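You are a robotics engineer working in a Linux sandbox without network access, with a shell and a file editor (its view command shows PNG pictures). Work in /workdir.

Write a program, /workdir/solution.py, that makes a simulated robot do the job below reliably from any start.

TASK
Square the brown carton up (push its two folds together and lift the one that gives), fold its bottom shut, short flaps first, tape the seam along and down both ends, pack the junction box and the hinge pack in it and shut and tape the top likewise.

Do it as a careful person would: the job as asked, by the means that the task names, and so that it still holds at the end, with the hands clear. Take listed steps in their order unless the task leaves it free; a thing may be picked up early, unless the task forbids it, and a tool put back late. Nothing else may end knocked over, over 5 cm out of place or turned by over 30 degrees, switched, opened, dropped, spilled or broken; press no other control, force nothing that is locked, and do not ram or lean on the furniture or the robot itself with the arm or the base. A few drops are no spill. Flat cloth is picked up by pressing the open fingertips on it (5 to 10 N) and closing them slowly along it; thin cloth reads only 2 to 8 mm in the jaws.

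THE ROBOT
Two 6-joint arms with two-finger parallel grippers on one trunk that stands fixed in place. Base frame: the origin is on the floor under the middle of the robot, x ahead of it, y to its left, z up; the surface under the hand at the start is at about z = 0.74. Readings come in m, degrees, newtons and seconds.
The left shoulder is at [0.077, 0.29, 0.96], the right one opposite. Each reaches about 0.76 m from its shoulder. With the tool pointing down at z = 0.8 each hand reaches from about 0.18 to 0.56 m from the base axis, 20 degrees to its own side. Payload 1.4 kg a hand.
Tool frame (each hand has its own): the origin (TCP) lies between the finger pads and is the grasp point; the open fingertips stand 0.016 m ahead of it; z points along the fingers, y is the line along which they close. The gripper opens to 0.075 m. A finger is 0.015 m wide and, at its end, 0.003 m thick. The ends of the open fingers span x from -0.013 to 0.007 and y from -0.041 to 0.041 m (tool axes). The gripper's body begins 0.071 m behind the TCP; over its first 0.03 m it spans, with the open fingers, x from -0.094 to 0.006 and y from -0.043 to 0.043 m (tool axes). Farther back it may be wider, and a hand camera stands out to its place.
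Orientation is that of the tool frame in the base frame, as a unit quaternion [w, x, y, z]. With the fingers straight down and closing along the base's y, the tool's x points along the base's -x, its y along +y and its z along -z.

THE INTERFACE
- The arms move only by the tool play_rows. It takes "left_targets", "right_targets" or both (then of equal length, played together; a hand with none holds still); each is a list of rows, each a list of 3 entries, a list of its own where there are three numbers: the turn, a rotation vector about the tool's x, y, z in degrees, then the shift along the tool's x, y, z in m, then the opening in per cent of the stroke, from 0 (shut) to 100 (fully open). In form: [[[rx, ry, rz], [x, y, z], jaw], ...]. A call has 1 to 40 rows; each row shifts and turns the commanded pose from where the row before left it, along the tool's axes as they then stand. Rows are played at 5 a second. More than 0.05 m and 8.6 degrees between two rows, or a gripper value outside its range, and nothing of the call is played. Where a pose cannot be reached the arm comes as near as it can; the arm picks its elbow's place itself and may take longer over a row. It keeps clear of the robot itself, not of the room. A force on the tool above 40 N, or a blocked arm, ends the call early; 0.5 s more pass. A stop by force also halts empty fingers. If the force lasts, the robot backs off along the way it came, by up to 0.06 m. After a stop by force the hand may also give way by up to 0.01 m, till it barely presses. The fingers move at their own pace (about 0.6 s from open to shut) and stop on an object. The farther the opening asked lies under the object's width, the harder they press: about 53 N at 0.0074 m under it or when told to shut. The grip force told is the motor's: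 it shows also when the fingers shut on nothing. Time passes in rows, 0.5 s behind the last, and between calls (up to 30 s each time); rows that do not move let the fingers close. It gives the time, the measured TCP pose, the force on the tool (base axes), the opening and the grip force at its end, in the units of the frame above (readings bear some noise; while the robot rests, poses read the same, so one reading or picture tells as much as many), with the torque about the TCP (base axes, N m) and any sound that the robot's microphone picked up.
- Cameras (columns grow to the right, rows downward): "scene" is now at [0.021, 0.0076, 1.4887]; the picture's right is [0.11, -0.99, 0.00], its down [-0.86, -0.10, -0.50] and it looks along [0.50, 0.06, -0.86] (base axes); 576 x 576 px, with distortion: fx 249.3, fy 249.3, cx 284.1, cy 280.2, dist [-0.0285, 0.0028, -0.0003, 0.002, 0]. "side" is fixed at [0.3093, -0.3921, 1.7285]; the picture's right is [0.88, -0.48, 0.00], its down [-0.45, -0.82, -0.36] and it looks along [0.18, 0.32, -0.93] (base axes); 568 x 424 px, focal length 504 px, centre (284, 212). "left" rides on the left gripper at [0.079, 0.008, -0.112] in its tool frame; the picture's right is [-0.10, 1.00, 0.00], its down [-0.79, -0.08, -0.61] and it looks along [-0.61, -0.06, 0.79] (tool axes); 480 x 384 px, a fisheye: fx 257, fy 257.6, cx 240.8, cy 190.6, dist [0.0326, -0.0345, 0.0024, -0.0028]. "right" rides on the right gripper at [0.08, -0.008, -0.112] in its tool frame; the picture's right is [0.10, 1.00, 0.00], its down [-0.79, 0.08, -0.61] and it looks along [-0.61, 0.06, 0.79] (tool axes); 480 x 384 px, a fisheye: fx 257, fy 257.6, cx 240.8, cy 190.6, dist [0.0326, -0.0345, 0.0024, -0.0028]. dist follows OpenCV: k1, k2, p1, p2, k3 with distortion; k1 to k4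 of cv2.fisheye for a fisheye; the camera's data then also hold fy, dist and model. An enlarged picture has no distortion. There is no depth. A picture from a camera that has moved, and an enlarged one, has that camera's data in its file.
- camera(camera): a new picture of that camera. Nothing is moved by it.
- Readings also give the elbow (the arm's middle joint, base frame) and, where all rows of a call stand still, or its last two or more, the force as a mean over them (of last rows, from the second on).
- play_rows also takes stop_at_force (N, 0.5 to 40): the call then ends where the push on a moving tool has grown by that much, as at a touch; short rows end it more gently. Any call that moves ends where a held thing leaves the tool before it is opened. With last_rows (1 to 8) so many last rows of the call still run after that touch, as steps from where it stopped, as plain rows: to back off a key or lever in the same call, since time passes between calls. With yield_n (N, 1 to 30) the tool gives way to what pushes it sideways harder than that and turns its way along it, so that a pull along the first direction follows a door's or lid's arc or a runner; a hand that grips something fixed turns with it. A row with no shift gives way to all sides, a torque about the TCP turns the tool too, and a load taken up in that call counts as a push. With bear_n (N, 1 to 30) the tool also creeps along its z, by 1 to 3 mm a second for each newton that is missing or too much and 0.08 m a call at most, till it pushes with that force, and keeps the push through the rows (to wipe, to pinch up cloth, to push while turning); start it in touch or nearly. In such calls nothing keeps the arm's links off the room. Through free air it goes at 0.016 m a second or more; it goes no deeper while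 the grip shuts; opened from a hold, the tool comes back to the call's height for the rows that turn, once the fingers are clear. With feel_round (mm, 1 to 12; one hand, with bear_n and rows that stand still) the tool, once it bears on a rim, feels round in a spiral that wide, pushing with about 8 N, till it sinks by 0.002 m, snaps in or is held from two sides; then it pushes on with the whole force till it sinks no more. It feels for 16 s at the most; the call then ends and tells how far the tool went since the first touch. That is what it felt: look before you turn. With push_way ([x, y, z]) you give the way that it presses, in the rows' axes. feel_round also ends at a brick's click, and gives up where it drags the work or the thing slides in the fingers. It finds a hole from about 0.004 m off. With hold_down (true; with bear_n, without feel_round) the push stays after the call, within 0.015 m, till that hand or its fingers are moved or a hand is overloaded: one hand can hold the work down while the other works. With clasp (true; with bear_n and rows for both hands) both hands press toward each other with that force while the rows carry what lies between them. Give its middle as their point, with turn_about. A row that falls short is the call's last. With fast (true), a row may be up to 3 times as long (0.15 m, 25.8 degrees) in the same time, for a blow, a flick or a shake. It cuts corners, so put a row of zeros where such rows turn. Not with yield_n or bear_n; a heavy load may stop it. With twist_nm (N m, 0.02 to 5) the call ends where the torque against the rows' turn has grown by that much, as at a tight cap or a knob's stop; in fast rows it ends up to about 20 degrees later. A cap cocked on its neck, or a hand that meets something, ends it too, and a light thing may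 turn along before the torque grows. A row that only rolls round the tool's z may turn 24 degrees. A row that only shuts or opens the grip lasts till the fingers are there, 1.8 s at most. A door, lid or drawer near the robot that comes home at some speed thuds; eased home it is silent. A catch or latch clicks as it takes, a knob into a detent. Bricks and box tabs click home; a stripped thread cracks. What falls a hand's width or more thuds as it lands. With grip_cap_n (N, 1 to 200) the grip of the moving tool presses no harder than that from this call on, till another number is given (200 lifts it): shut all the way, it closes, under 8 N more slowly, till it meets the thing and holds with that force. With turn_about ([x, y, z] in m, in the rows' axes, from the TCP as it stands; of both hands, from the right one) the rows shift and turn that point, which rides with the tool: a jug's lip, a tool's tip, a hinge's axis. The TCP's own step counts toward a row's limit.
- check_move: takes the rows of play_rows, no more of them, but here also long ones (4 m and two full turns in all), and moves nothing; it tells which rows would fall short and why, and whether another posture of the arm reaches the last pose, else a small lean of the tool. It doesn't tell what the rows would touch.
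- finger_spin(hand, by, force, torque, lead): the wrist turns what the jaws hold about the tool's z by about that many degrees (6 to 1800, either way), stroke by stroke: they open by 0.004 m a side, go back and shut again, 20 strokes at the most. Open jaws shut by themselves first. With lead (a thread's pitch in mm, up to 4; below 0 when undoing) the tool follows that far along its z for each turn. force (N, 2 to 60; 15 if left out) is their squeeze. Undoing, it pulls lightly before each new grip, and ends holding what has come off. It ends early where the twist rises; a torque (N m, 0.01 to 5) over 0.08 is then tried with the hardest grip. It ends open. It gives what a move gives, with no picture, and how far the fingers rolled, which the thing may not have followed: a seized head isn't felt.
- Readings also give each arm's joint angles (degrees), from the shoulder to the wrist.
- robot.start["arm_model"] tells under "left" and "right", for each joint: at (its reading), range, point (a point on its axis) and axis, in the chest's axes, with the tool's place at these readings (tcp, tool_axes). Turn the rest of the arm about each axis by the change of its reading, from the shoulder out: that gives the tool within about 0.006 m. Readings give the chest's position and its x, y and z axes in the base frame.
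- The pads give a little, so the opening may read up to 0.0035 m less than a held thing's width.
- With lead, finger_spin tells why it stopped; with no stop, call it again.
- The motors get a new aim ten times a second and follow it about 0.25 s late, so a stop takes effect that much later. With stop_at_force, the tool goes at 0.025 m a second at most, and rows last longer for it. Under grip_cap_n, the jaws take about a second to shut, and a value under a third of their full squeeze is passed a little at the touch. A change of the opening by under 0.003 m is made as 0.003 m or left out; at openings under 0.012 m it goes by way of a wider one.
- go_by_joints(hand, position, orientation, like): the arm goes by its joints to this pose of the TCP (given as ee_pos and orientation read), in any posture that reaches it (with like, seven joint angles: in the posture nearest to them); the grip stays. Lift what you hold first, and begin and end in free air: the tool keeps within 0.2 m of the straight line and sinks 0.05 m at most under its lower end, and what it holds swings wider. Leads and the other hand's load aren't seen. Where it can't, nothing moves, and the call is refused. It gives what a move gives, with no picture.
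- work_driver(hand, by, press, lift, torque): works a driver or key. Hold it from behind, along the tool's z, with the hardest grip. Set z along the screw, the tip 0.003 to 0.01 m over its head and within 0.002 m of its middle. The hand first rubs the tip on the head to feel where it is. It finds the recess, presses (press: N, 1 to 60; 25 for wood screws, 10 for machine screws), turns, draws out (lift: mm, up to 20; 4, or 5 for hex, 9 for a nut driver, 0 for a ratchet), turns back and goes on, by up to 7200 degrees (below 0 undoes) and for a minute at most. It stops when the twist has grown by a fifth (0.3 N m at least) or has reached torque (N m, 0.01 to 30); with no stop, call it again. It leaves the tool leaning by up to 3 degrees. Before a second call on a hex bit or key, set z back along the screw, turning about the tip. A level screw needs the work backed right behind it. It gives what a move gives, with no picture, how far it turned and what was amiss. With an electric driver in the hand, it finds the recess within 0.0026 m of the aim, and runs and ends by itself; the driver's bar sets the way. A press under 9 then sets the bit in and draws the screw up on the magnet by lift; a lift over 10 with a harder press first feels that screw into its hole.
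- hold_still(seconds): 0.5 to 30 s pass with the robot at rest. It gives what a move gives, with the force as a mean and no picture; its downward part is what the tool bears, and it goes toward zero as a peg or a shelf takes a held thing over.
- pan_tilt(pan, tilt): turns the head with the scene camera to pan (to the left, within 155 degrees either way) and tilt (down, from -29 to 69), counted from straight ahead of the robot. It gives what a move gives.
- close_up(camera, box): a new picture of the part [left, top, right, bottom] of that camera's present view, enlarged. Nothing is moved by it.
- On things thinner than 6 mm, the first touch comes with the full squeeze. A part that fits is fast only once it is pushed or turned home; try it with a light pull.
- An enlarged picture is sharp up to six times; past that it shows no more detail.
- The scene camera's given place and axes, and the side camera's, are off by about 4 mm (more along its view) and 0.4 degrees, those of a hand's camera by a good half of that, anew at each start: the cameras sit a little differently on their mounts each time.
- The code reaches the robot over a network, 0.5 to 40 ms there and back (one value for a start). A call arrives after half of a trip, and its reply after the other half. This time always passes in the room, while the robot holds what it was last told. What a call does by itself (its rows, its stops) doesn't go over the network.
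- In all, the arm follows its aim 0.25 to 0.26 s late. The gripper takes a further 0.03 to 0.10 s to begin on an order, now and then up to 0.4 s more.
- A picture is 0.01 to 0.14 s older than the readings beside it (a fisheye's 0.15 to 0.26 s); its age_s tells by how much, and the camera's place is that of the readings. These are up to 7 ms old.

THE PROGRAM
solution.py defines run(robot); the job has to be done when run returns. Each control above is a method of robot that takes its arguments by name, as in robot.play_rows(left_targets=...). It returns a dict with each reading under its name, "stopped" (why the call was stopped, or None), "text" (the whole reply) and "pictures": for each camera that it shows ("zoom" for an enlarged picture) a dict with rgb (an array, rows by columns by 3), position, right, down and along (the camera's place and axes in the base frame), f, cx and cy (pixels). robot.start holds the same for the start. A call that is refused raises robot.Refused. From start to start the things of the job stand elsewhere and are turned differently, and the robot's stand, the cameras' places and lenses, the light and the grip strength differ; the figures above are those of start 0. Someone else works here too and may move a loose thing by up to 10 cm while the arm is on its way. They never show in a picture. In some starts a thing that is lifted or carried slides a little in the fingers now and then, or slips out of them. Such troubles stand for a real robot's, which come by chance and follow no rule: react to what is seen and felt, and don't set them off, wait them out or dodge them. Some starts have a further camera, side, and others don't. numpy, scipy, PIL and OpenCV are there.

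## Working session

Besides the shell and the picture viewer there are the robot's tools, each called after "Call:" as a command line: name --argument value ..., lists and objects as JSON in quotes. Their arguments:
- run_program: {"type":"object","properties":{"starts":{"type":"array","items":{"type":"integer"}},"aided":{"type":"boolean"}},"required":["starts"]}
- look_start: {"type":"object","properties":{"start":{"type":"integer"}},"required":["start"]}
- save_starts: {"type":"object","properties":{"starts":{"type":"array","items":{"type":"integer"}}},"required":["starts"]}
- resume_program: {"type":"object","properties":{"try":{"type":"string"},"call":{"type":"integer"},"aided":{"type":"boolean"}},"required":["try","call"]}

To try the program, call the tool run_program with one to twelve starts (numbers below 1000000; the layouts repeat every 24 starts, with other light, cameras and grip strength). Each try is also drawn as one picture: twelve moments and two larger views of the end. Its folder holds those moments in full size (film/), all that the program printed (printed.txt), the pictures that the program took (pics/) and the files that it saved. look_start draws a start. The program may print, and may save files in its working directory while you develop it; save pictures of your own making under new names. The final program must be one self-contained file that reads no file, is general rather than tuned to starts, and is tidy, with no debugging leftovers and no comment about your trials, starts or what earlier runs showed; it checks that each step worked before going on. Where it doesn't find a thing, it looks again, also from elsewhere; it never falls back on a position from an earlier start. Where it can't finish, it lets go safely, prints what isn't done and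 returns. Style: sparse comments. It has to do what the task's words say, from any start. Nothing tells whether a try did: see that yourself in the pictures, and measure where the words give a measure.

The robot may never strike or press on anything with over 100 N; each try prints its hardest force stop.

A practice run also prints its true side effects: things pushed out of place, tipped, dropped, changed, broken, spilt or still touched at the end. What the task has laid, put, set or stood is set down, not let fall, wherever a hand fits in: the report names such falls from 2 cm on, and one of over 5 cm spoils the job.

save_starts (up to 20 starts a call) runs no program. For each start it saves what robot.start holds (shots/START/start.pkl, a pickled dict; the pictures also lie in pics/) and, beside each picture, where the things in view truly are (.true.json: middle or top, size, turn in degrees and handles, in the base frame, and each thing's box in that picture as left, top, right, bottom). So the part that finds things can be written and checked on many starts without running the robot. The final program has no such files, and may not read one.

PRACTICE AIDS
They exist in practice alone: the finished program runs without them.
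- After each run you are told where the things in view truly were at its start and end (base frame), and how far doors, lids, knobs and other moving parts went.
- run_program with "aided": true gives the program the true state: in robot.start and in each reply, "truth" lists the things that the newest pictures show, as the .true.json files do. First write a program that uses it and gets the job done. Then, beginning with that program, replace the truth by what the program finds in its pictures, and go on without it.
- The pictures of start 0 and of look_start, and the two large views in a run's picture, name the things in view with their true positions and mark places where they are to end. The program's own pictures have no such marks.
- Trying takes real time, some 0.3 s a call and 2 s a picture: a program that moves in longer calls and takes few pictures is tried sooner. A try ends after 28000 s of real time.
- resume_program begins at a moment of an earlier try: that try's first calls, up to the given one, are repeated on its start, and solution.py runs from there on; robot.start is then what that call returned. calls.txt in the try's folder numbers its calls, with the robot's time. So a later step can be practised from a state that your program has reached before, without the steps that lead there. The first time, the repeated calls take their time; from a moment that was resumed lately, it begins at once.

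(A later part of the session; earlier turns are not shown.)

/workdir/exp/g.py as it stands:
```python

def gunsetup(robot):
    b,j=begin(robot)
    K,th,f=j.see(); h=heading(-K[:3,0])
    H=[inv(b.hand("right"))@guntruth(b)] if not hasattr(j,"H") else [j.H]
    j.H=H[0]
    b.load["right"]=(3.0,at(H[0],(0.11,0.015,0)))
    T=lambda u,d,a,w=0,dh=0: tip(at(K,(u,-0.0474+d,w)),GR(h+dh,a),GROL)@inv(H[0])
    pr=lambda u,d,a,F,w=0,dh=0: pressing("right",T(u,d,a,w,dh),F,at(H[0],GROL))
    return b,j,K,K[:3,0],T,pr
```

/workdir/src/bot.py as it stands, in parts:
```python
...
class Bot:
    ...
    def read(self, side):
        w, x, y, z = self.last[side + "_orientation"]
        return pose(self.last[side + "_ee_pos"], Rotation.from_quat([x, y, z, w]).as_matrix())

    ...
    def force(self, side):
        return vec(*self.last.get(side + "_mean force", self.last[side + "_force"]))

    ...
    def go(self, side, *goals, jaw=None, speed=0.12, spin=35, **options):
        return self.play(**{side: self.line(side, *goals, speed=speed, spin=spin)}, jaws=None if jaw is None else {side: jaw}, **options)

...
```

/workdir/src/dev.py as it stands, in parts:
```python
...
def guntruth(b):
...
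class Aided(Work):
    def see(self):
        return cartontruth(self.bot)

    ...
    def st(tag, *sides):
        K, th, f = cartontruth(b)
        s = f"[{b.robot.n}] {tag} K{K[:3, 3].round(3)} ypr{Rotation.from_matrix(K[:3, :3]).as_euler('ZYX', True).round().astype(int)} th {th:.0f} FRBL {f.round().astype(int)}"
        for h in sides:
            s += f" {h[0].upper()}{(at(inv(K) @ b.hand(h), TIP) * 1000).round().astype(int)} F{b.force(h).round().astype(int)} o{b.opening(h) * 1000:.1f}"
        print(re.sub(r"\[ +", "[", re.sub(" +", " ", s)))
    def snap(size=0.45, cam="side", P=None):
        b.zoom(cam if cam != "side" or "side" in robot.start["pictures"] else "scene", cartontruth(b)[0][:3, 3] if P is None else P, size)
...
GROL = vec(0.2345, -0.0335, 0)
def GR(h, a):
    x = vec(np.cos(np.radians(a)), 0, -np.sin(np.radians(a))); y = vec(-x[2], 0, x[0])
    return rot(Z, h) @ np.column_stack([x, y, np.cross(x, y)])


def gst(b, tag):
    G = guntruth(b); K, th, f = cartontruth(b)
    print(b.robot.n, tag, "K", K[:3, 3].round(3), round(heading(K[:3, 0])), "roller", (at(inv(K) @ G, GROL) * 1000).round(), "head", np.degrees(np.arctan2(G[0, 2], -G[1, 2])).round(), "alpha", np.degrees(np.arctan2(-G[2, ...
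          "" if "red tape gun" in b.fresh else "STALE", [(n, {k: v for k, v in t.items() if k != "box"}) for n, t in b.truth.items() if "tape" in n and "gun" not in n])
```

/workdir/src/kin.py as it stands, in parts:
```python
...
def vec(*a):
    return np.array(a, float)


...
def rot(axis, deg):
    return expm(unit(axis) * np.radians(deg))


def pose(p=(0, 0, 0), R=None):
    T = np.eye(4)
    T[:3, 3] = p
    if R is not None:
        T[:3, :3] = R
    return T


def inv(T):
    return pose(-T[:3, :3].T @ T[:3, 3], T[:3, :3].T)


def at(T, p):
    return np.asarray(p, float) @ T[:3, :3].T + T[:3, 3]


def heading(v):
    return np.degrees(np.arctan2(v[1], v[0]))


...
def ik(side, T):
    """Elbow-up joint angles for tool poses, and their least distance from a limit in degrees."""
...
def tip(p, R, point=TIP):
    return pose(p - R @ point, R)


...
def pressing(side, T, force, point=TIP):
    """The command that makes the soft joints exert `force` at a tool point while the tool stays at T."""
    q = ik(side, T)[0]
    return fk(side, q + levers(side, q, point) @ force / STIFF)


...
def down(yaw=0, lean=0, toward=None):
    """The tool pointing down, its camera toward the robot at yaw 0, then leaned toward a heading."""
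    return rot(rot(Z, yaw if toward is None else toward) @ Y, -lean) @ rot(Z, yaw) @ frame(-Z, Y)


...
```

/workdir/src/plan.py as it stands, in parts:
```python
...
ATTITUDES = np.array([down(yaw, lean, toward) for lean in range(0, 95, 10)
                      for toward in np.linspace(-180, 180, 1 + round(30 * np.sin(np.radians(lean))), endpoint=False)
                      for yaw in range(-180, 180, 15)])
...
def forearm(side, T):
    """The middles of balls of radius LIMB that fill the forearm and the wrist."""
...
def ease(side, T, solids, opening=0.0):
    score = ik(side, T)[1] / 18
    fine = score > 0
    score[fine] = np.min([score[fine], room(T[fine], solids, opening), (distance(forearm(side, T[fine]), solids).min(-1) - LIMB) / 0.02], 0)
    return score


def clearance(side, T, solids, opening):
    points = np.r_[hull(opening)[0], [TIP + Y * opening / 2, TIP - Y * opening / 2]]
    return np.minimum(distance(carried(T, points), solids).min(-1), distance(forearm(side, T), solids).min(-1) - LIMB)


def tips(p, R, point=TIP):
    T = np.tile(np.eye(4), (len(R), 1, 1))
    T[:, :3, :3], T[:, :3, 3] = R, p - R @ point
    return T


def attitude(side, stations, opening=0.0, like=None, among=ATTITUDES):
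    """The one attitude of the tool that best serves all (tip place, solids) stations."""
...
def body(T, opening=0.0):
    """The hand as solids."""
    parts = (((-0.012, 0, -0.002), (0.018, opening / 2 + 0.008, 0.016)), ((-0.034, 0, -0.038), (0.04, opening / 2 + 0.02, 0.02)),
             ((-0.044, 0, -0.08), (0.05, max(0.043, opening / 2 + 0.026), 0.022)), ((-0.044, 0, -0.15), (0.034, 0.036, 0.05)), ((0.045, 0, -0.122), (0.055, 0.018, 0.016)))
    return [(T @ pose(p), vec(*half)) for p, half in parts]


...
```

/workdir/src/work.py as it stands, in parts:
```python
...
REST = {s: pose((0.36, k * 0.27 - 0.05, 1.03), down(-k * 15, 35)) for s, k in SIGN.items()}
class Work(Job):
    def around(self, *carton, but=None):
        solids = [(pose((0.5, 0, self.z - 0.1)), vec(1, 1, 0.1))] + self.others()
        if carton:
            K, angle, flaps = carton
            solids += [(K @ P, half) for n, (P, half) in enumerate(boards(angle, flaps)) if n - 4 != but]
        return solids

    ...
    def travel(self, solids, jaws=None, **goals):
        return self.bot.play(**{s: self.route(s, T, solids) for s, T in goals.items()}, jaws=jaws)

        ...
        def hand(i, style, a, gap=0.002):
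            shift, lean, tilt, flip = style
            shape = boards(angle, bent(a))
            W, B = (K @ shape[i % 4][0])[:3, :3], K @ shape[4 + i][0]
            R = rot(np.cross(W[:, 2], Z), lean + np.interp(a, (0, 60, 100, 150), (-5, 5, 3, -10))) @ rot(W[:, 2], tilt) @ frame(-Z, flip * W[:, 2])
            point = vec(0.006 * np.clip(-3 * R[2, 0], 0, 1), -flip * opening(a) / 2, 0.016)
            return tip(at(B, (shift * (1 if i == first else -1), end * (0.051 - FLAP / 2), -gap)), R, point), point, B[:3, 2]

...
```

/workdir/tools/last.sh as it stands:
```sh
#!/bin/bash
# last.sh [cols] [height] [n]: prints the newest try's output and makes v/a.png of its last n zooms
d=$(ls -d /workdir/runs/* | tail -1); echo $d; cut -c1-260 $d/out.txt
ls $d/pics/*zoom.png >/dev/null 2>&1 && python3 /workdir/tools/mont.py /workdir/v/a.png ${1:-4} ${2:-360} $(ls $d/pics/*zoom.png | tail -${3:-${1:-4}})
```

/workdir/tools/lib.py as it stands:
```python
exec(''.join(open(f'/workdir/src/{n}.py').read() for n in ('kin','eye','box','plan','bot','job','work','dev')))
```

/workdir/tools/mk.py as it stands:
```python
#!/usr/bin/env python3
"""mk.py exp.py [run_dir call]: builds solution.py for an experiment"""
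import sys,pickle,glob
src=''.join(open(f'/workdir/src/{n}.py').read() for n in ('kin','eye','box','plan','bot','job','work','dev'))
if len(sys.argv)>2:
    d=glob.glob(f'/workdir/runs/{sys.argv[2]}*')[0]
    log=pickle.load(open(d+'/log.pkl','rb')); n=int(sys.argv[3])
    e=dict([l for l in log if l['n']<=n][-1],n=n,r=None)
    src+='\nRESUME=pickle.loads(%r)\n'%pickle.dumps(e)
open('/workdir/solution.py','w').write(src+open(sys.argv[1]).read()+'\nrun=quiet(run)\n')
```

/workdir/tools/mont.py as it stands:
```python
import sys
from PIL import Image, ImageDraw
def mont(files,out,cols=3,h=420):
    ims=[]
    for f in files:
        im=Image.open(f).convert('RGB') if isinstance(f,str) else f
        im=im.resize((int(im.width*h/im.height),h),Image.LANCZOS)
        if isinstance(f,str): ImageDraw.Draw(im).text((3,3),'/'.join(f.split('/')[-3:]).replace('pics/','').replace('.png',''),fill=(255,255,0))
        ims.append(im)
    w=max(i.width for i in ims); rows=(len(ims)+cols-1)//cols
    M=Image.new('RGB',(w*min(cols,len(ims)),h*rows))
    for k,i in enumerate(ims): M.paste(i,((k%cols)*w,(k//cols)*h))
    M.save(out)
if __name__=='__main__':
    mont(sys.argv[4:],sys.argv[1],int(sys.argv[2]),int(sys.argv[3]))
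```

Call:
resume_program --try "069_start10" --call 160 --aided true

```text
start 10: the program ran to its end; ended at 350 s after 31 calls; force stops 0; side effects: tape gun is still touched; picture: runs/070_start10/film.png
truly, at the start (base frame, m): brown carton middle [0.485, -0.015, 0.75], turned -84.0 degrees; junction box middle [0.399, 0.188, 0.769], turned -84.0 degrees; brown carton inside top [0.446, -0.019, 0.822], turned -84.0 degrees; hinge pack middle [0.544, 0.283, 0.765], turned 23.0 degrees; brown carton right bottom flap middle [0.425, -0.192, 0.753], turned to -0.0 degrees (shut 90.0, open 0.0); red tape gun middle [0.555, -0.399, 0.777], turned 6.0 degrees; brown carton back bottom flap middle [0.418, -0.162, 0.759], turned to 0.0 degrees (shut 90.0, open 0.0); brown carton back wall middle [0.499, -0.154, 0.759], turned to 178.0 degrees (shut 90.0, open 0.0)
truly, at the end (base frame, m): brown carton middle [0.373, -0.012, 0.865], turned -106.0 degrees; junction box middle [0.392, 0.347, 0.769], turned -85.0 degrees; brown carton inside top [0.442, -0.032, 0.904], turned -106.0 degrees; hinge pack middle [0.544, 0.283, 0.765], turned 23.0 degrees; brown carton left wall middle [0.47, 0.064, 0.865], turned to 88.0 degrees (shut 90.0, open 0.0); brown carton left bottom flap middle [0.459, 0.03, 0.905], turned to 93.2 degrees (shut 90.0, open 0.0); red tape gun middle [0.441, -0.074, 1.071], turned 72.0 degrees; brown carton back bottom flap middle [0.476, -0.046, 0.91], turned to 90.7 degrees (shut 90.0, open 0.0); brown carton left top flap middle [0.47, 0.064, 0.787], turned to -1.1 degrees (shut 90.0, open 0.0); brown carton front bottom flap middle [0.408, -0.022, 0.91], turned to 90.4 degrees (shut 90.0, open 0.0); brown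 carton back wall middle [0.51, -0.056, 0.865], turned to 92.0 degrees (shut 90.0, open 0.0); brown carton right bottom flap middle [0.424, -0.098, 0.9], turned to 100.3 degrees (shut 90.0, open 0.0); brown carton right wall middle [0.413, -0.132, 0.865], turned to 88.0 degrees (shut 90.0, open 0.0); brown carton back top flap middle [0.509, -0.056, 0.784], turned to 1.0 degrees (shut 90.0, open 0.0); brown carton front top flap middle [0.374, -0.012, 0.784], turned to 0.4 degrees (shut 90.0, open 0.0); brown carton right top flap middle [0.413, -0.131, 0.787], turned to 1.4 degrees (shut 90.0, open 0.0)
truly, parts that move: brown carton right bottom flap turns from 90 (shut) to 0 (open) degrees: -0 at the start, -0 to 100.3 on the way, 100.3 at the end; brown carton back bottom flap turns from 90 (shut) to 0 (open) degrees: 0 at the start, 0 to 90.7 on the way, 90.7 at the end; brown carton back wall turns from 90 (shut) to 0 (open) degrees: 178 at the start, 92 to 178 on the way, 92 at the end; brown carton left bottom flap turns from 90 (shut) to 0 (open) degrees: 93.6 at the start, 93.2 to 93.8 on the way, 93.2 at the end; brown carton left wall turns from 90 (shut) to 0 (open) degrees: 87.9 at the start, 87.9 to 88 on the way, 88 at the end; brown carton front bottom flap turns from 90 (shut) to 0 (open) degrees: 90.5 at the start, 90.4 to 90.5 on the way, 90.4 at the end; brown carton left top flap turns from 90 (shut) to 0 (open) degrees: -1.2 at the start, -1.2 to -1.1 on the way, -1.1 at the end; brown carton front top flap turns from 90 (shut) to 0 (open) degrees: -1.5 at the start, -1.9 to 0.4 on the way, 0.4 at the end
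```

```bash
cd /workdir; tools/last.sh 2 480
```

```text
/workdir/runs/070_start10
161 near K [ 0.444 -0.035  0.865] -107 roller [143.  46. -10.] head 75.0 alpha 23.0 tilt 90 F [ 1. -4. -4.]  []
162 in 0.125 K [ 0.444 -0.035  0.865] -107 roller [135.  47.  -8.] head 74.0 alpha 23.0 tilt 90 F [ 1. -3. -4.]  []
163 in 0.118 K [ 0.444 -0.035  0.865] -107 roller [126.  46. -10.] head 75.0 alpha 23.0 tilt 90 F [ 1. -4. -4.]  []
164 in 0.111 K [ 0.444 -0.035  0.865] -107 roller [121.  48.  -9.] head 74.0 alpha 23.0 tilt 91 F [ 1. -3. -4.]  []
165 in 0.104 K [ 0.444 -0.035  0.865] -107 roller [120.  54.  -5.] head 74.0 alpha 24.0 tilt 90 F [ 1. -5. -5.]  []
166 in 0.097 K [ 0.444 -0.035  0.865] -107 roller [119.  62.   3.] head 74.0 alpha 26.0 tilt 88 F [-0. -5. -5.]  []
167 up 0.055 K [ 0.444 -0.035  0.865] -107 roller [120.  47.   4.] head 74.0 alpha 26.0 tilt 88 F [-1. -3. -7.]  []
168 up 0.04 K [ 0.444 -0.035  0.865] -107 roller [119.  33.   3.] head 75.0 alpha 26.0 tilt 88 F [-2. -2. -6.]  []
169 up 0.025 K [ 0.444 -0.035  0.865] -107 roller [119.  17.   2.] head 74.0 alpha 26.0 tilt 89 F [-0. -2. -5.]  []
!! limit right -13.3 [-52.  25.  -2. 101. -65. -44.]
170 off K [ 0.444 -0.035  0.865] -107 roller [229.  42.  80.] head 75.0 alpha 34.0 tilt 75 F [-2.  4. -4.]  []
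   >> 173 ['heard: rip, snap']
173 over K [ 0.445 -0.034  0.865] -107 roller [ 10. -79.   1.] head 73.0 alpha 28.0 tilt 90 F [ 2. -3. -1.]  []
!! limit left -14.3 [-10.  54. -59. 102.  44.  98.]
175 over K [ 0.442 -0.032  0.865] -106 roller [-57. -63.   5.] head 73.0 alpha 29.0 tilt 91 F [ 3. -2. -2.]  []
176 dn -0.025 K [ 0.442 -0.032  0.865] -106 roller [-60. -58.  12.] head 73.0 alpha 28.0 tilt 90 F [ 2. -1. -0.]  []
177 dn -0.02 K [ 0.442 -0.032  0.865] -106 roller [-64. -60.  14.] head 72.0 alpha 27.0 tilt 90 F [ 2. -1. -1.]  []
178 dn -0.015 K [ 0.442 -0.032  0.865] -106 roller [-65. -58.  16.] head 72.0 alpha 27.0 tilt 89 F [ 2. -2.  0.]  []
179 dn -0.01 K [ 0.442 -0.032  0.865] -106 roller [-67. -58.  16.] head 72.0 alpha 26.0 tilt 89 F [ 1. -1.  1.]  []
180 dn -0.005 K [ 0.442 -0.032  0.865] -106 roller [-70. -58.  15.] head 73.0 alpha 26.0 tilt 89 F [ 1. -2.  1.]  []
181 dn 0 K [ 0.442 -0.032  0.865] -106 roller [-72. -58.  14.] head 73.0 alpha 25.0 tilt 89 F [ 1. -1.  1.]  []
182 dn 0.005 K [ 0.442 -0.032  0.865] -106 roller [-73. -59.  16.] head 73.0 alpha 24.0 tilt 88 F [ 1. -2.  2.]  []
183 dn 0.01 K [ 0.442 -0.032  0.865] -106 roller [-76. -59.  16.] head 73.0 alpha 24.0 tilt 88 F [-0. -1.  2.]  []
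184 up -0.005 K [ 0.442 -0.032  0.865] -106 roller [-73. -59.  11.] head 72.0 alpha 24.0 tilt 90 F [ 1.  0. -4.]  []
185 up -0.015 K [ 0.442 -0.032  0.865] -106 roller [-70. -60.   7.] head 73.0 alpha 25.0 tilt 91 F [-0.  1. -5.]  []
186 up -0.025 K [ 0.442 -0.032  0.865] -106 roller [-65. -60.  11.] head 72.0 alpha 26.0 tilt 91 F [ 0. -1. -7.]  []
187 up -0.035 K [ 0.442 -0.032  0.865] -106 roller [-61. -61.  10.] head 71.0 alpha 28.0 tilt 92 F [-1. -0. -6.]  []
188 up -0.05 K [ 0.442 -0.032  0.865] -106 roller [-61. -76.  10.] head 72.0 alpha 28.0 tilt 92 F [-0.  0. -7.]  []
189 up -0.07 K [ 0.442 -0.032  0.865] -106 roller [-61. -95.  13.] head 72.0 alpha 28.0 tilt 91 F [-3.  1. -6.]  []
```

View /workdir/v/a.png

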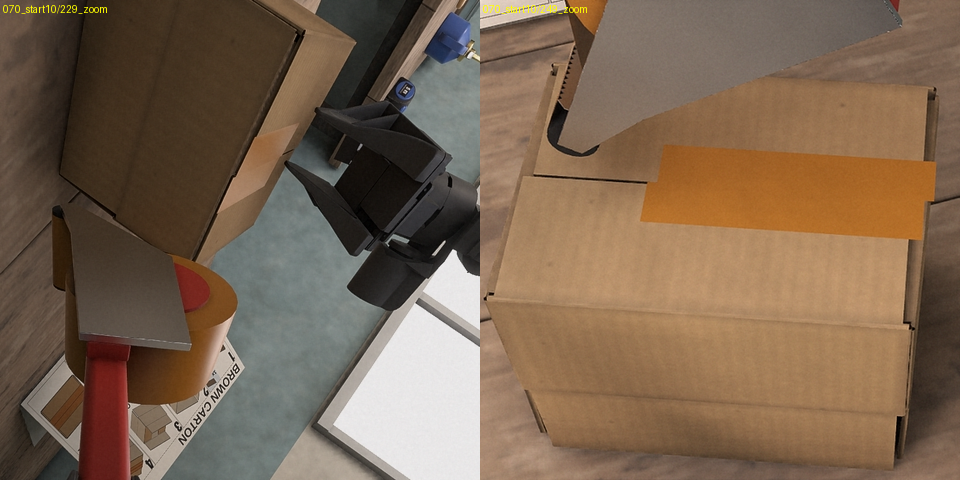

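```bash
cd /workdir; cat exp/g.py - > exp/e41.py <<'E'

def run(robot):
    b,j,K,U,T,pr=gunsetup(robot)
    h=heading(-U)
    b.go("left",REST["left"])
    def test(w,dh=0,dt=0,u=-0.03,a=30):
        R=rot(U,dt)@GR(h+dh,a)
        lift=abs(np.sin(np.radians(dt)))*0.027
        P=lambda d: tip(at(K,(u,-0.0474-lift+d,w)),R,GROL)@inv(j.H)
        if ik("right",P(-0.045))[1]<0: print("no reach",w,dh,dt); return
        b.go("right",P(-0.06),P(-0.035),rest=1)
        j.H=inv(b.cmd["right"])@guntruth(b)
        b.go("right",P(-0.02),speed=0.04); f0=b.force("right")
        for F in (1,2,3,4,5,6,8,10,13):
            b.go("right",pressing("right",P(-0.012),-Z*F,at(j.H,GROL)),speed=0.05)
            if "rip" in b.last["text"]: break
        gst(b,f"w {w} dh {dh} dt {dt} F {F} dF {(b.force('right')-f0).round(1)} {'RIP' if 'rip' in b.last['text'] else 'none'}")
        b.go("right",P(-0.012),P(-0.06))
    for w in (0,0.008,0.014,0.02,-0.014): test(w)
    for dh in (-15,-30,-45,-70): test(0,dh)
    for dt in (6,15,30): test(0,0,dt)
    snap(0.25)
E
python3 tools/mk.py exp/e41.py 070 189
```

```text
(no output)
```

Call:
resume_program --try "070_start10" --call 189 --aided true

```text
start 10: the program ran to its end; ended at 478 s after 118 calls; force stops 0; side effects: tape gun is still touched; picture: runs/071_start10/film.png
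truly, at the start (base frame, m): brown carton middle [0.485, -0.015, 0.75], turned -84.0 degrees; junction box middle [0.399, 0.188, 0.769], turned -84.0 degrees; brown carton inside top [0.446, -0.019, 0.822], turned -84.0 degrees; hinge pack middle [0.544, 0.283, 0.765], turned 23.0 degrees; brown carton right bottom flap middle [0.425, -0.192, 0.753], turned to -0.0 degrees (shut 90.0, open 0.0); red tape gun middle [0.555, -0.399, 0.777], turned 6.0 degrees; brown carton back bottom flap middle [0.418, -0.162, 0.759], turned to 0.0 degrees (shut 90.0, open 0.0); brown carton back wall middle [0.499, -0.154, 0.759], turned to 178.0 degrees (shut 90.0, open 0.0)
truly, at the end (base frame, m): brown carton middle [0.373, -0.012, 0.865], turned -106.0 degrees; junction box middle [0.392, 0.347, 0.769], turned -85.0 degrees; brown carton inside top [0.442, -0.032, 0.904], turned -106.0 degrees; hinge pack middle [0.544, 0.283, 0.765], turned 23.0 degrees; red tape gun middle [0.393, -0.091, 1.105], turned 46.0 degrees; brown carton left bottom flap middle [0.459, 0.03, 0.905], turned to 92.5 degrees (shut 90.0, open 0.0); brown carton left wall middle [0.47, 0.064, 0.865], turned to 87.9 degrees (shut 90.0, open 0.0); brown carton right bottom flap middle [0.424, -0.098, 0.9], turned to 100.3 degrees (shut 90.0, open 0.0); brown carton front bottom flap middle [0.408, -0.022, 0.91], turned to 90.5 degrees (shut 90.0, open 0.0); brown carton right wall middle [0.414, -0.132, 0.865], turned to 87.9 degrees (shut 90.0, open 0.0); brown carton left top flap middle [0.47, 0.064, 0.787], turned to -1.1 degrees (shut 90.0, open 0.0); brown carton back bottom flap middle [0.476, -0.046, 0.91], turned to 90.6 degrees (shut 90.0, open 0.0); brown carton front top flap middle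 [0.374, -0.012, 0.784], turned to 0.3 degrees (shut 90.0, open 0.0); brown carton back wall middle [0.51, -0.056, 0.865], turned to 92.1 degrees (shut 90.0, open 0.0); brown carton right top flap middle [0.414, -0.131, 0.787], turned to 1.4 degrees (shut 90.0, open 0.0); brown carton back top flap middle [0.509, -0.056, 0.784], turned to 1.1 degrees (shut 90.0, open 0.0)
truly, parts that move: brown carton right bottom flap turns from 90 (shut) to 0 (open) degrees: -0 at the start, -0 to 100.3 on the way, 100.3 at the end; brown carton back bottom flap turns from 90 (shut) to 0 (open) degrees: 0 at the start, 0 to 90.7 on the way, 90.6 at the end; brown carton back wall turns from 90 (shut) to 0 (open) degrees: 178 at the start, 92 to 178 on the way, 92.1 at the end; brown carton left bottom flap turns from 90 (shut) to 0 (open) degrees: 93.6 at the start, 92.5 to 93.8 on the way, 92.5 at the end; brown carton left wall turns from 90 (shut) to 0 (open) degrees: 87.9 at the start, 87.9 to 88 on the way, 87.9 at the end; brown carton front bottom flap turns from 90 (shut) to 0 (open) degrees: 90.5 at the start, 90.4 to 90.5 on the way, 90.5 at the end; brown carton left top flap turns from 90 (shut) to 0 (open) degrees: -1.2 at the start, -1.2 to -1.1 on the way, -1.1 at the end; brown carton front top flap turns from 90 (shut) to 0 (open) degrees: -1.8 at the start, -1.8 to 1.1 on the way, 0.3 at the end
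```

```bash
cd /workdir; tools/last.sh 1 400
```

```text
/workdir/runs/071_start10
   >> 193 ['heard: rip']
193 w 0 dh 0 dt 0 F 1 dF [-0.4  0.6  2.8] RIP K [ 0.442 -0.032  0.865] -106 roller [-28. -59.   7.] head 73.0 alpha 30.0 tilt 89 F [ 2. -0. -0.]  []
205 w 0.008 dh 0 dt 0 F 13 dF [ 0.4 -0.4 12.7] none K [ 0.442 -0.032  0.865] -106 roller [-32. -58.   7.] head 73.0 alpha 28.0 tilt 90 F [ 0.  0. 11.]  []
217 w 0.014 dh 0 dt 0 F 13 dF [-3.  -0.2 11.4] none K [ 0.442 -0.032  0.865] -106 roller [-33. -59.  16.] head 73.0 alpha 28.0 tilt 89 F [ 1. -1.  9.]  []
229 w 0.02 dh 0 dt 0 F 13 dF [-0.1  0.6 11.1] none K [ 0.442 -0.032  0.865] -106 roller [-32. -58.  19.] head 74.0 alpha 28.0 tilt 89 F [-0. -1.  9.]  []
241 w -0.014 dh 0 dt 0 F 13 dF [-0.6  0.1 10.2] none K [ 0.442 -0.032  0.865] -106 roller [-33. -59. -16.] head 73.0 alpha 28.0 tilt 90 F [ 1. -1.  9.]  []
253 w 0 dh -15 dt 0 F 13 dF [-0.2 -0.2 12.1] none K [ 0.442 -0.032  0.865] -106 roller [-29. -58.   4.] head 57.0 alpha 28.0 tilt 89 F [ 1.  0. 10.]  []
265 w 0 dh -30 dt 0 F 13 dF [-0.8  0.2 12. ] none K [ 0.442 -0.032  0.865] -106 roller [-28. -58.   1.] head 44.0 alpha 27.0 tilt 90 F [ 0.  1. 10.]  []
277 w 0 dh -45 dt 0 F 13 dF [-0.4 -1.9 12.4] none K [ 0.442 -0.032  0.865] -106 roller [-20. -58.   7.] head 29.0 alpha 26.0 tilt 89 F [-0. -0. 10.]  []
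no reach 0 -70 0
   >> 288 ['heard: rip']
288 w 0 dh 0 dt 6 F 10 dF [-1.7  1.1  9.8] RIP K [ 0.442 -0.032  0.865] -106 roller [-33. -59.  -4.] head 72.0 alpha 28.0 tilt 85 F [ 0. -1.  7.]  []
   >> 292 ['heard: rip']
292 w 0 dh 0 dt 15 F 1 dF [ 2.  -0.9  1.3] RIP K [ 0.442 -0.032  0.865] -106 roller [-28. -62.  -3.] head 75.0 alpha 31.0 tilt 75 F [ 1. -1. -2.]  []
304 w 0 dh 0 dt 30 F 13 dF [-0.5  1.5  8.7] none K [ 0.442 -0.032  0.865] -106 roller [-26. -66.   6.] head 63.0 alpha 23.0 tilt 61 F [1. 1. 7.]  []
   >> 305 ['heard: snap']
```

```bash
cd /workdir; cat exp/g.py - > exp/e41.py <<'E'

def run(robot):
    b,j,K,U,T,pr=gunsetup(robot)
    h=heading(-U)
    b.go("left",REST["left"])
    def test(w,dh=0,dt=0,u=-0.075,a=25):
        R=rot(U,dt)@GR(h+dh,a)
        lift=abs(np.sin(np.radians(dt)))*0.027
        P=lambda d: tip(at(K,(u,-0.0474-lift+d,w)),R,GROL)@inv(j.H)
        if ik("right",P(-0.045))[1]<0: print("no reach",w,dh,dt); return
        b.go("right",P(-0.06),P(-0.035),rest=1)
        j.H=inv(b.cmd["right"])@guntruth(b)
        b.go("right",P(-0.022),speed=0.04); f0=b.force("right")
        for F in (0,1,2.5,5,9):
            b.go("right",pressing("right",P(-0.012),-Z*F,at(j.H,GROL)),speed=0.05)
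            if "rip" in b.last["text"]: break
        gst(b,f"w {w} dh {dh} dt {dt} F {F} dF {(b.force('right')-f0).round(1)} {'RIP' if 'rip' in b.last['text'] else 'none'}")
        b.go("right",P(-0.012),P(-0.1))
    for w in (0,0.008,0.014,0.02,-0.012,-0.02): test(w)
    snap(0.25)
    for dh in (-20,-40,-60): test(0,dh)
    for dt in (15,30): test(0,0,dt)
    snap(0.25)
E
python3 tools/mk.py exp/e41.py 070 189
```

```text
(no output)
```

Call:
resume_program --try "070_start10" --call 189 --aided true

```text
start 10: the program ran to its end; ended at 445 s after 79 calls; force stops 0; side effects: tape gun is still touched; picture: runs/072_start10/film.png
truly, at the start (base frame, m): brown carton middle [0.485, -0.015, 0.75], turned -84.0 degrees; junction box middle [0.399, 0.188, 0.769], turned -84.0 degrees; brown carton inside top [0.446, -0.019, 0.822], turned -84.0 degrees; hinge pack middle [0.544, 0.283, 0.765], turned 23.0 degrees; brown carton right bottom flap middle [0.425, -0.192, 0.753], turned to -0.0 degrees (shut 90.0, open 0.0); red tape gun middle [0.555, -0.399, 0.777], turned 6.0 degrees; brown carton back bottom flap middle [0.418, -0.162, 0.759], turned to 0.0 degrees (shut 90.0, open 0.0); brown carton back wall middle [0.499, -0.154, 0.759], turned to 178.0 degrees (shut 90.0, open 0.0)
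truly, at the end (base frame, m): brown carton middle [0.373, -0.012, 0.865], turned -106.0 degrees; junction box middle [0.392, 0.347, 0.769], turned -85.0 degrees; brown carton inside top [0.442, -0.032, 0.904], turned -106.0 degrees; hinge pack middle [0.544, 0.283, 0.765], turned 23.0 degrees; red tape gun middle [0.394, -0.048, 1.137], turned 54.0 degrees; brown carton left bottom flap middle [0.459, 0.03, 0.905], turned to 92.5 degrees (shut 90.0, open 0.0); brown carton left wall middle [0.47, 0.064, 0.865], turned to 88.0 degrees (shut 90.0, open 0.0); brown carton front bottom flap middle [0.408, -0.022, 0.91], turned to 90.4 degrees (shut 90.0, open 0.0); brown carton right bottom flap middle [0.424, -0.099, 0.9], turned to 100.2 degrees (shut 90.0, open 0.0); brown carton right wall middle [0.413, -0.132, 0.865], turned to 88.0 degrees (shut 90.0, open 0.0); brown carton back bottom flap middle [0.476, -0.046, 0.91], turned to 90.6 degrees (shut 90.0, open 0.0); brown carton left top flap middle [0.47, 0.064, 0.787], turned to -1.1 degrees (shut 90.0, open 0.0); brown carton front top flap middle [0.374, -0.012, 0.784], turned to 0.3 degrees (shut 90.0, open 0.0); brown carton back wall middle [0.51, -0.056, 0.865], turned to 92.0 degrees (shut 90.0, open 0.0); brown carton right top flap middle [0.413, -0.131, 0.787], turned to 1.4 degrees (shut 90.0, open 0.0); brown carton back top flap middle [0.509, -0.056, 0.784], turned to 1.0 degrees (shut 90.0, open 0.0)
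truly, parts that move: brown carton right bottom flap turns from 90 (shut) to 0 (open) degrees: -0 at the start, -0 to 100.3 on the way, 100.2 at the end; brown carton back bottom flap turns from 90 (shut) to 0 (open) degrees: 0 at the start, 0 to 90.7 on the way, 90.6 at the end; brown carton back wall turns from 90 (shut) to 0 (open) degrees: 178 at the start, 92 to 178 on the way, 92 at the end; brown carton left wall turns from 90 (shut) to 0 (open) degrees: 88 at the start, 88 to 88 on the way, 88 at the end; brown carton left bottom flap turns from 90 (shut) to 0 (open) degrees: 93.2 at the start, 92.5 to 93.2 on the way, 92.5 at the end; brown carton left top flap turns from 90 (shut) to 0 (open) degrees: -1.1 at the start, -1.1 to -1.1 on the way, -1.1 at the end; brown carton front bottom flap turns from 90 (shut) to 0 (open) degrees: 90.4 at the start, 90.4 to 90.4 on the way, 90.4 at the end; brown carton right wall turns from 90 (shut) to 0 (open) degrees: 88 at the start, 88 to 88 on the way, 88 at the end
```

```bash
cd /workdir; tools/last.sh 2 400
```

```text
/workdir/runs/072_start10
   >> 196 ['heard: rip']
196 w 0 dh 0 dt 0 F 5 dF [-2.6  0.7  5.2] RIP K [ 0.442 -0.032  0.865] -106 roller [-77. -59.   3.] head 73.0 alpha 25.0 tilt 90 F [1. 0. 2.]  []
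   >> 197 ['heard: snap']
   >> 203 ['heard: rip']
203 w 0.008 dh 0 dt 0 F 5 dF [-0.3  1.3  4.6] RIP K [ 0.442 -0.032  0.865] -106 roller [-74. -58.  12.] head 74.0 alpha 25.0 tilt 89 F [-1.  0.  3.]  []
   >> 204 ['heard: snap']
211 w 0.014 dh 0 dt 0 F 9 dF [-3.8  1.1  7.9] none K [ 0.442 -0.032  0.865] -106 roller [-73. -58.  16.] head 74.0 alpha 24.0 tilt 89 F [-0.  0.  5.]  []
219 w 0.02 dh 0 dt 0 F 9 dF [-1.5 -0.7  8.5] none K [ 0.442 -0.032  0.865] -106 roller [-76. -57.  22.] head 74.0 alpha 24.0 tilt 89 F [-1. -1.  6.]  []
   >> 226 ['heard: rip']
226 w -0.012 dh 0 dt 0 F 5 dF [-1.2  1.8  5.9] RIP K [ 0.442 -0.032  0.865] -106 roller [-75. -59. -12.] head 74.0 alpha 25.0 tilt 90 F [ 1. -0.  3.]  []
   >> 227 ['heard: snap']
234 w -0.02 dh 0 dt 0 F 9 dF [ 0.8 -0.9  9.2] none K [ 0.442 -0.032  0.865] -106 roller [-76. -59. -20.] head 74.0 alpha 23.0 tilt 90 F [ 1. -1.  7.]  []
   >> 243 ['heard: rip']
243 w 0 dh -20 dt 0 F 5 dF [-1.2  1.5  5.2] RIP K [ 0.442 -0.032  0.865] -106 roller [-74. -59.   0.] head 53.0 alpha 25.0 tilt 90 F [1. 1. 4.]  []
   >> 244 ['heard: snap']
251 w 0 dh -40 dt 0 F 9 dF [-2.1 -0.6  8.6] none K [ 0.442 -0.032  0.865] -106 roller [-68. -58.   7.] head 34.0 alpha 23.0 tilt 89 F [-2.  1.  6.]  []
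no reach 0 -60 0
   >> 258 ['heard: rip']
258 w 0 dh 0 dt 15 F 5 dF [-4.6  1.3  4.8] RIP K [ 0.442 -0.032  0.865] -106 roller [-75. -61.  -4.] head 74.0 alpha 25.0 tilt 76 F [-2.  1.  2.]  []
   >> 259 ['heard: snap']
266 w 0 dh 0 dt 30 F 9 dF [-1.8  0.5  5.3] none K [ 0.443 -0.029  0.867] -106 roller [-71. -66.  -4.] head 67.0 alpha 19.0 tilt 62 F [-0. -0.  4.]  []
```

View /workdir/v/a.png

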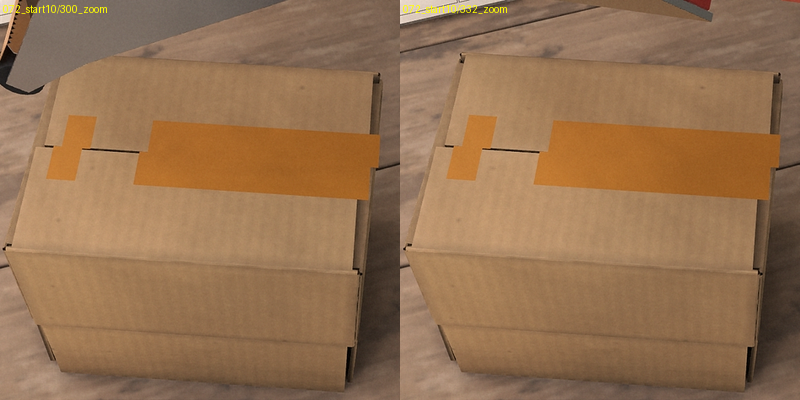

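```bash
cd /workdir; cat > tools/s1.py <<'E'
exec(open('tools/lib.py').read())
def HG(beta,gx=0.0):
    R=rot(Y,-beta)@np.array([[0,0,-1],[0,1,0],[1,0,0.]])
    return pose(-R@vec(gx,0,0),R)
def arms(s,T): return [(pose(p),vec(1,1,1)*0.033) for p in forearm(s,T)]
GUN=[((0,0,0),(0.0625,0.011,0.015)),((0.125,0.022,0),(0.05,0.05,0.029)),((0.15,-0.012,-0.028),(0.09,0.03,0.002)),((0.2345,-0.0335,0),(0.012,0.012,0.028))]
def test(x,y,yaw,beta,top,gx=0.0):
    K=pose((x,y,top),rot(Z,yaw)); h=yaw+180; H=HG(beta,gx)
    G=lambda u,d,a,dh=0: tip(at(K,(u,0,-d)),GR(h+dh,a),GROL)
    def best(pts,alphas):
        m=[min(ik("right",G(u,d,a)@inv(H))[1] for u,d in pts) for a in alphas]
        return int(max(m)),alphas[int(np.argmax(m))]
    r=[best([(-0.1,-0.012),(0,-0.06),(0.1,-0.012)],range(10,110,10)),best([(0.116,0),(0.116,0.05),(0.15,0.03)],range(5,40,5)),best([(-0.116,-0.03),(-0.116,0.05),(-0.15,0.03)],range(90,125,10))]
    a=r[2][1]
    sol=[(pose((0.5,0,0.64)),vec(1,1,0.1)),(K@pose(-Z*0.1),vec(0.104,0.074,0.1))]
    oth=[]
    for d in (0,0.05):
        g=G(-0.12,d,a); T=g@inv(H); oth+=[(g@pose(p),vec(*s)) for p,s in GUN]+body(T,0.022)+arms("right",T)
    bb=(-9,)
    for u in (-0.08,-0.04,0.02):
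        for w in (-0.055,0.055):
            T=tips(at(K,(u,w,0)),ATTITUDES); sc=ease("left",T,sol); ok=sc>0.2
            if ok.any():
                s2=np.minimum(sc[ok],clearance("left",T[ok],oth,0)/0.03); i=s2.argmax(); z=T[ok][i][:3,2]
                bb=max(bb,(round(float(s2[i]),2),u,w,int(heading(z)),int(np.degrees(np.arccos(-z[2])))))
    return r,bb
for x in (0.43,0.52):
  for y in (-0.04,):
    for yaw in (-105,-90,-75,-60):
        for beta in (-45,-60,-75):
            print(x,y,yaw,beta,*[test(x,y,yaw,beta,top) for top in (0.905,0.835)])
E
time python3 tools/s1.py
```

```text
0.43 -0.04 -105 -45 ([(49, 40), (32, 35), (-70, 90)], (1.26, -0.04, -0.055, -36, 40)) ([(46, 60), (22, 35), (-48, 90)], (1.32, -0.04, -0.055, -18, 40))
0.43 -0.04 -105 -60 ([(50, 50), (20, 35), (-51, 90)], (0.88, -0.04, -0.055, -36, 40)) ([(43, 60), (7, 35), (-29, 90)], (1.28, -0.04, -0.055, -36, 40))
0.43 -0.04 -105 -75 ([(37, 50), (9, 35), (-26, 90)], (0.71, 0.02, -0.055, -45, 50)) ([(31, 60), (-3, 35), (-7, 90)], (0.66, 0.02, -0.055, -36, 40))
0.43 -0.04 -90 -45 ([(42, 50), (27, 35), (-50, 90)], (0.85, 0.02, -0.055, -36, 40)) ([(51, 50), (27, 35), (-27, 90)], (0.9, -0.04, -0.055, -18, 40))
0.43 -0.04 -90 -60 ([(59, 50), (33, 35), (-26, 90)], (0.85, 0.02, -0.055, -36, 40)) ([(56, 70), (29, 35), (-3, 90)], (0.86, 0.02, -0.055, 18, 40))
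0.43 -0.04 -90 -75 ([(50, 60), (24, 35), (2, 90)], (0.79, 0.02, -0.055, -29, 50)) ([(41, 70), (14, 35), (24, 90)], (0.52, 0.02, 0.055, 14, 50))
0.43 -0.04 -75 -45 ([(31, 40), (23, 35), (-30, 90)], (0.79, -0.08, -0.055, -14, 50)) ([(43, 60), (23, 35), (-6, 90)], (0.76, 0.02, -0.055, 18, 40))
0.43 -0.04 -75 -60 ([(46, 50), (26, 35), (-3, 90)], (0.69, -0.04, -0.055, -19, 59)) ([(61, 70), (26, 35), (21, 90)], (0.76, 0.02, -0.055, 18, 40))
0.43 -0.04 -75 -75 ([(61, 70), (35, 35), (27, 90)], (0.61, -0.08, 0.055, -105, 50)) ([(50, 80), (35, 35), (39, 90)], (0.49, -0.08, 0.055, -105, 50))
0.43 -0.04 -60 -45 ([(-3, 60), (-28, 35), (-12, 90)], (0.71, -0.08, -0.055, -6, 59)) ([(22, 70), (-16, 35), (12, 90)], (0.54, -0.08, 0.055, -105, 50))
0.43 -0.04 -60 -60 ([(29, 60), (15, 35), (16, 90)], (0.78, -0.08, 0.055, -108, 40)) ([(53, 70), (20, 35), (43, 90)], (0.8, -0.08, 0.055, -114, 19))
0.43 -0.04 -60 -75 ([(56, 70), (27, 35), (48, 90)], (0.81, -0.08, 0.055, -108, 40)) ([(57, 80), (27, 35), (52, 90)], (1.04, -0.08, 0.055, -108, 40))
0.52 -0.04 -105 -45 ([(54, 40), (40, 35), (-89, 90)], (0.71, 0.02, -0.055, -45, 50)) ([(59, 50), (36, 35), (-69, 90)], (1.26, -0.04, -0.055, -36, 40))
0.52 -0.04 -105 -60 ([(55, 50), (32, 35), (-67, 90)], (0.71, 0.02, -0.055, -45, 50)) ([(49, 60), (22, 35), (-47, 90)], (0.97, -0.04, -0.055, -36, 40))
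0.52 -0.04 -105 -75 ([(46, 50), (21, 35), (-40, 90)], (0.71, 0.02, -0.055, -45, 50)) ([(41, 60), (13, 35), (-24, 90)], (0.71, 0.02, -0.055, -45, 50))
0.52 -0.04 -90 -45 ([(39, 40), (31, 35), (-68, 90)], (0.85, 0.02, -0.055, -36, 40)) ([(46, 50), (31, 35), (-47, 90)], (1.21, -0.04, -0.055, -18, 40))
0.52 -0.04 -90 -60 ([(51, 40), (39, 35), (-41, 90)], (0.76, 0.02, -0.055, -36, 40)) ([(60, 50), (39, 35), (-20, 90)], (0.89, -0.04, -0.055, -18, 40))
0.52 -0.04 -90 -75 ([(58, 50), (42, 35), (-12, 90)], (0.71, 0.02, -0.055, -29, 50)) ([(52, 70), (30, 35), (6, 90)], (0.67, 0.02, -0.055, -29, 50))
0.52 -0.04 -75 -45 ([(7, 10), (-6, 35), (-48, 90)], (0.79, 0.02, -0.055, -14, 50)) ([(18, 50), (6, 35), (-25, 90)], (0.82, 0.02, -0.055, 0, 40))
0.52 -0.04 -75 -60 ([(35, 40), (30, 35), (-18, 90)], (0.79, 0.02, -0.055, -14, 50)) ([(48, 50), (30, 35), (3, 90)], (0.9, 0.02, -0.055, 0, 40))
0.52 -0.04 -75 -75 ([(56, 50), (40, 35), (11, 90)], (0.79, 0.02, -0.055, -14, 50)) ([(65, 60), (40, 35), (32, 90)], (0.69, 0.02, -0.055, -19, 59))
0.52 -0.04 -60 -45 ([(-32, 100), (-64, 35), (-29, 90)], (0.71, 0.02, -0.055, -6, 59)) ([(-6, 90), (-53, 35), (-5, 90)], (0.71, -0.04, -0.055, -6, 59))
0.52 -0.04 -60 -60 ([(0, 100), (-21, 35), (1, 90)], (0.71, -0.08, -0.055, -6, 59)) ([(25, 100), (-10, 35), (25, 90)], (0.71, -0.08, -0.055, -6, 59))
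0.52 -0.04 -60 -75 ([(31, 100), (14, 35), (32, 90)], (0.7, 0.02, -0.055, -6, 59)) ([(56, 100), (22, 35), (55, 90)], (0.61, -0.08, 0.055, -90, 50))
real	0m31.455s
user	0m30.443s
sys	0m1.116s
```

```bash
cd /workdir; cat exp/g.py - > exp/e42.py <<'E'

def run(robot):
    b,j,K,U,T,pr=gunsetup(robot)
    h=heading(-U); _,th,f=j.see()
    b.go("right",T(0.05,-0.07,20),T(0.13,-0.04,20),T(0.14,0.0,20),rest=1); gst(b,"near")
    p=at(K,(-0.06,-0.0474,0.055)); S=j.around(K,th,f)
    R,sc=attitude("left",[(p,S),(p+Z*0.04,S)],like=down(-60,30)); print(sc,R[:,2])
    j.travel(S,dict(left=0),left=tip(p+Z*0.04,R))
    b.go("left",tip(p,R),pressing("left",tip(p,R),-Z*14),speed=0.05); st("hold","left")
    j.H=inv(b.hand("right"))@guntruth(b); ROL=at(j.H,GROL)
    fix=np.zeros(3)
    def rub(u,d,a,F,n):
        nonlocal fix
        goal=at(K,(u,-0.0474+d,0))
        b.go("right",pressing("right",tip(goal+fix,GR(h,a),GROL)@inv(j.H),n*F,ROL),speed=0.05)
        e=goal-at(b.hand("right"),ROL); fix=fix+0.7*(e-n*(e@n)*(F>0))
        gst(b,f"d {d:.3f} F {F} e {(e@K[:3,:3]*1000).round()}")
    for _ in range(2): rub(0.128,0.008,20,0,-U)
    for F in (0.1,1,2,3,4): rub(0.118,0.008,20,F,-U)
    for d in np.arange(0.016,0.075,0.008): rub(0.118,d,20,5,-U)
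    for F in (7,9,11): rub(0.118,0.05,20,F,-U); st("hold","left")
    b.go("right",T(0.16,0.04,20)); gst(b,"off")
    snap(0.25,"right",at(K,(0.1,0,0)))
E
python3 tools/mk.py exp/e42.py 072 267
```

```text
(no output)
```

Call:
resume_program --try "072_start10" --call 267 --aided true

```text
start 10: the program ran to its end; ended at 497 s after 24 calls; force stops 0; side effects: carton back bottom is still touched; tape gun is still touched; picture: runs/073_start10/film.png
truly, at the start (base frame, m): brown carton middle [0.485, -0.015, 0.75], turned -84.0 degrees; junction box middle [0.399, 0.188, 0.769], turned -84.0 degrees; brown carton inside top [0.446, -0.019, 0.822], turned -84.0 degrees; hinge pack middle [0.544, 0.283, 0.765], turned 23.0 degrees; brown carton right bottom flap middle [0.425, -0.192, 0.753], turned to -0.0 degrees (shut 90.0, open 0.0); red tape gun middle [0.555, -0.399, 0.777], turned 6.0 degrees; brown carton back bottom flap middle [0.418, -0.162, 0.759], turned to 0.0 degrees (shut 90.0, open 0.0); brown carton back wall middle [0.499, -0.154, 0.759], turned to 178.0 degrees (shut 90.0, open 0.0)
truly, at the end (base frame, m): brown carton middle [0.378, -0.013, 0.865], turned -106.0 degrees; junction box middle [0.392, 0.347, 0.769], turned -85.0 degrees; brown carton inside top [0.447, -0.033, 0.904], turned -106.0 degrees; hinge pack middle [0.544, 0.283, 0.765], turned 23.0 degrees; brown carton left bottom flap middle [0.463, 0.028, 0.905], turned to 92.5 degrees (shut 90.0, open 0.0); brown carton back bottom flap middle [0.48, -0.048, 0.91], turned to 90.6 degrees (shut 90.0, open 0.0); brown carton left wall middle [0.474, 0.062, 0.865], turned to 88.0 degrees (shut 90.0, open 0.0); brown carton back wall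 middle [0.514, -0.058, 0.865], turned to 92.0 degrees (shut 90.0, open 0.0); brown carton front bottom flap middle [0.412, -0.023, 0.91], turned to 90.3 degrees (shut 90.0, open 0.0); brown carton right bottom flap middle [0.428, -0.1, 0.9], turned to 100.2 degrees (shut 90.0, open 0.0); brown carton left top flap middle [0.475, 0.063, 0.787], turned to -1.1 degrees (shut 90.0, open 0.0); red tape gun middle [0.405, -0.351, 0.897], turned 62.0 degrees; brown carton back top flap middle [0.512, -0.057, 0.784], turned to 4.3 degrees (shut 90.0, open 0.0); brown carton right wall middle [0.418, -0.134, 0.865], turned to 88.0 degrees (shut 90.0, open 0.0); brown carton front top flap middle [0.378, -0.014, 0.784], turned to 0.6 degrees (shut 90.0, open 0.0); brown carton right top flap middle [0.418, -0.133, 0.787], turned to 1.4 degrees (shut 90.0, open 0.0)
truly, parts that move: brown carton right bottom flap turns from 90 (shut) to 0 (open) degrees: -0 at the start, -0 to 100.3 on the way, 100.2 at the end; brown carton back bottom flap turns from 90 (shut) to 0 (open) degrees: 0 at the start, 0 to 90.7 on the way, 90.6 at the end; brown carton back wall turns from 90 (shut) to 0 (open) degrees: 178 at the start, 92 to 178 on the way, 92 at the end; brown carton left wall turns from 90 (shut) to 0 (open) degrees: 88 at the start, 88 to 88 on the way, 88 at the end; brown carton left bottom flap turns from 90 (shut) to 0 (open) degrees: 93.2 at the start, 92.5 to 93.2 on the way, 92.5 at the end; brown carton left top flap turns from 90 (shut) to 0 (open) degrees: -1.1 at the start, -1.1 to -1.1 on the way, -1.1 at the end; brown carton front bottom flap turns from 90 (shut) to 0 (open) degrees: 90.4 at the start, 90.3 to 90.4 on the way, 90.3 at the end; brown carton right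 wall turns from 90 (shut) to 0 (open) degrees: 88 at the start, 88 to 88 on the way, 88 at the end
```

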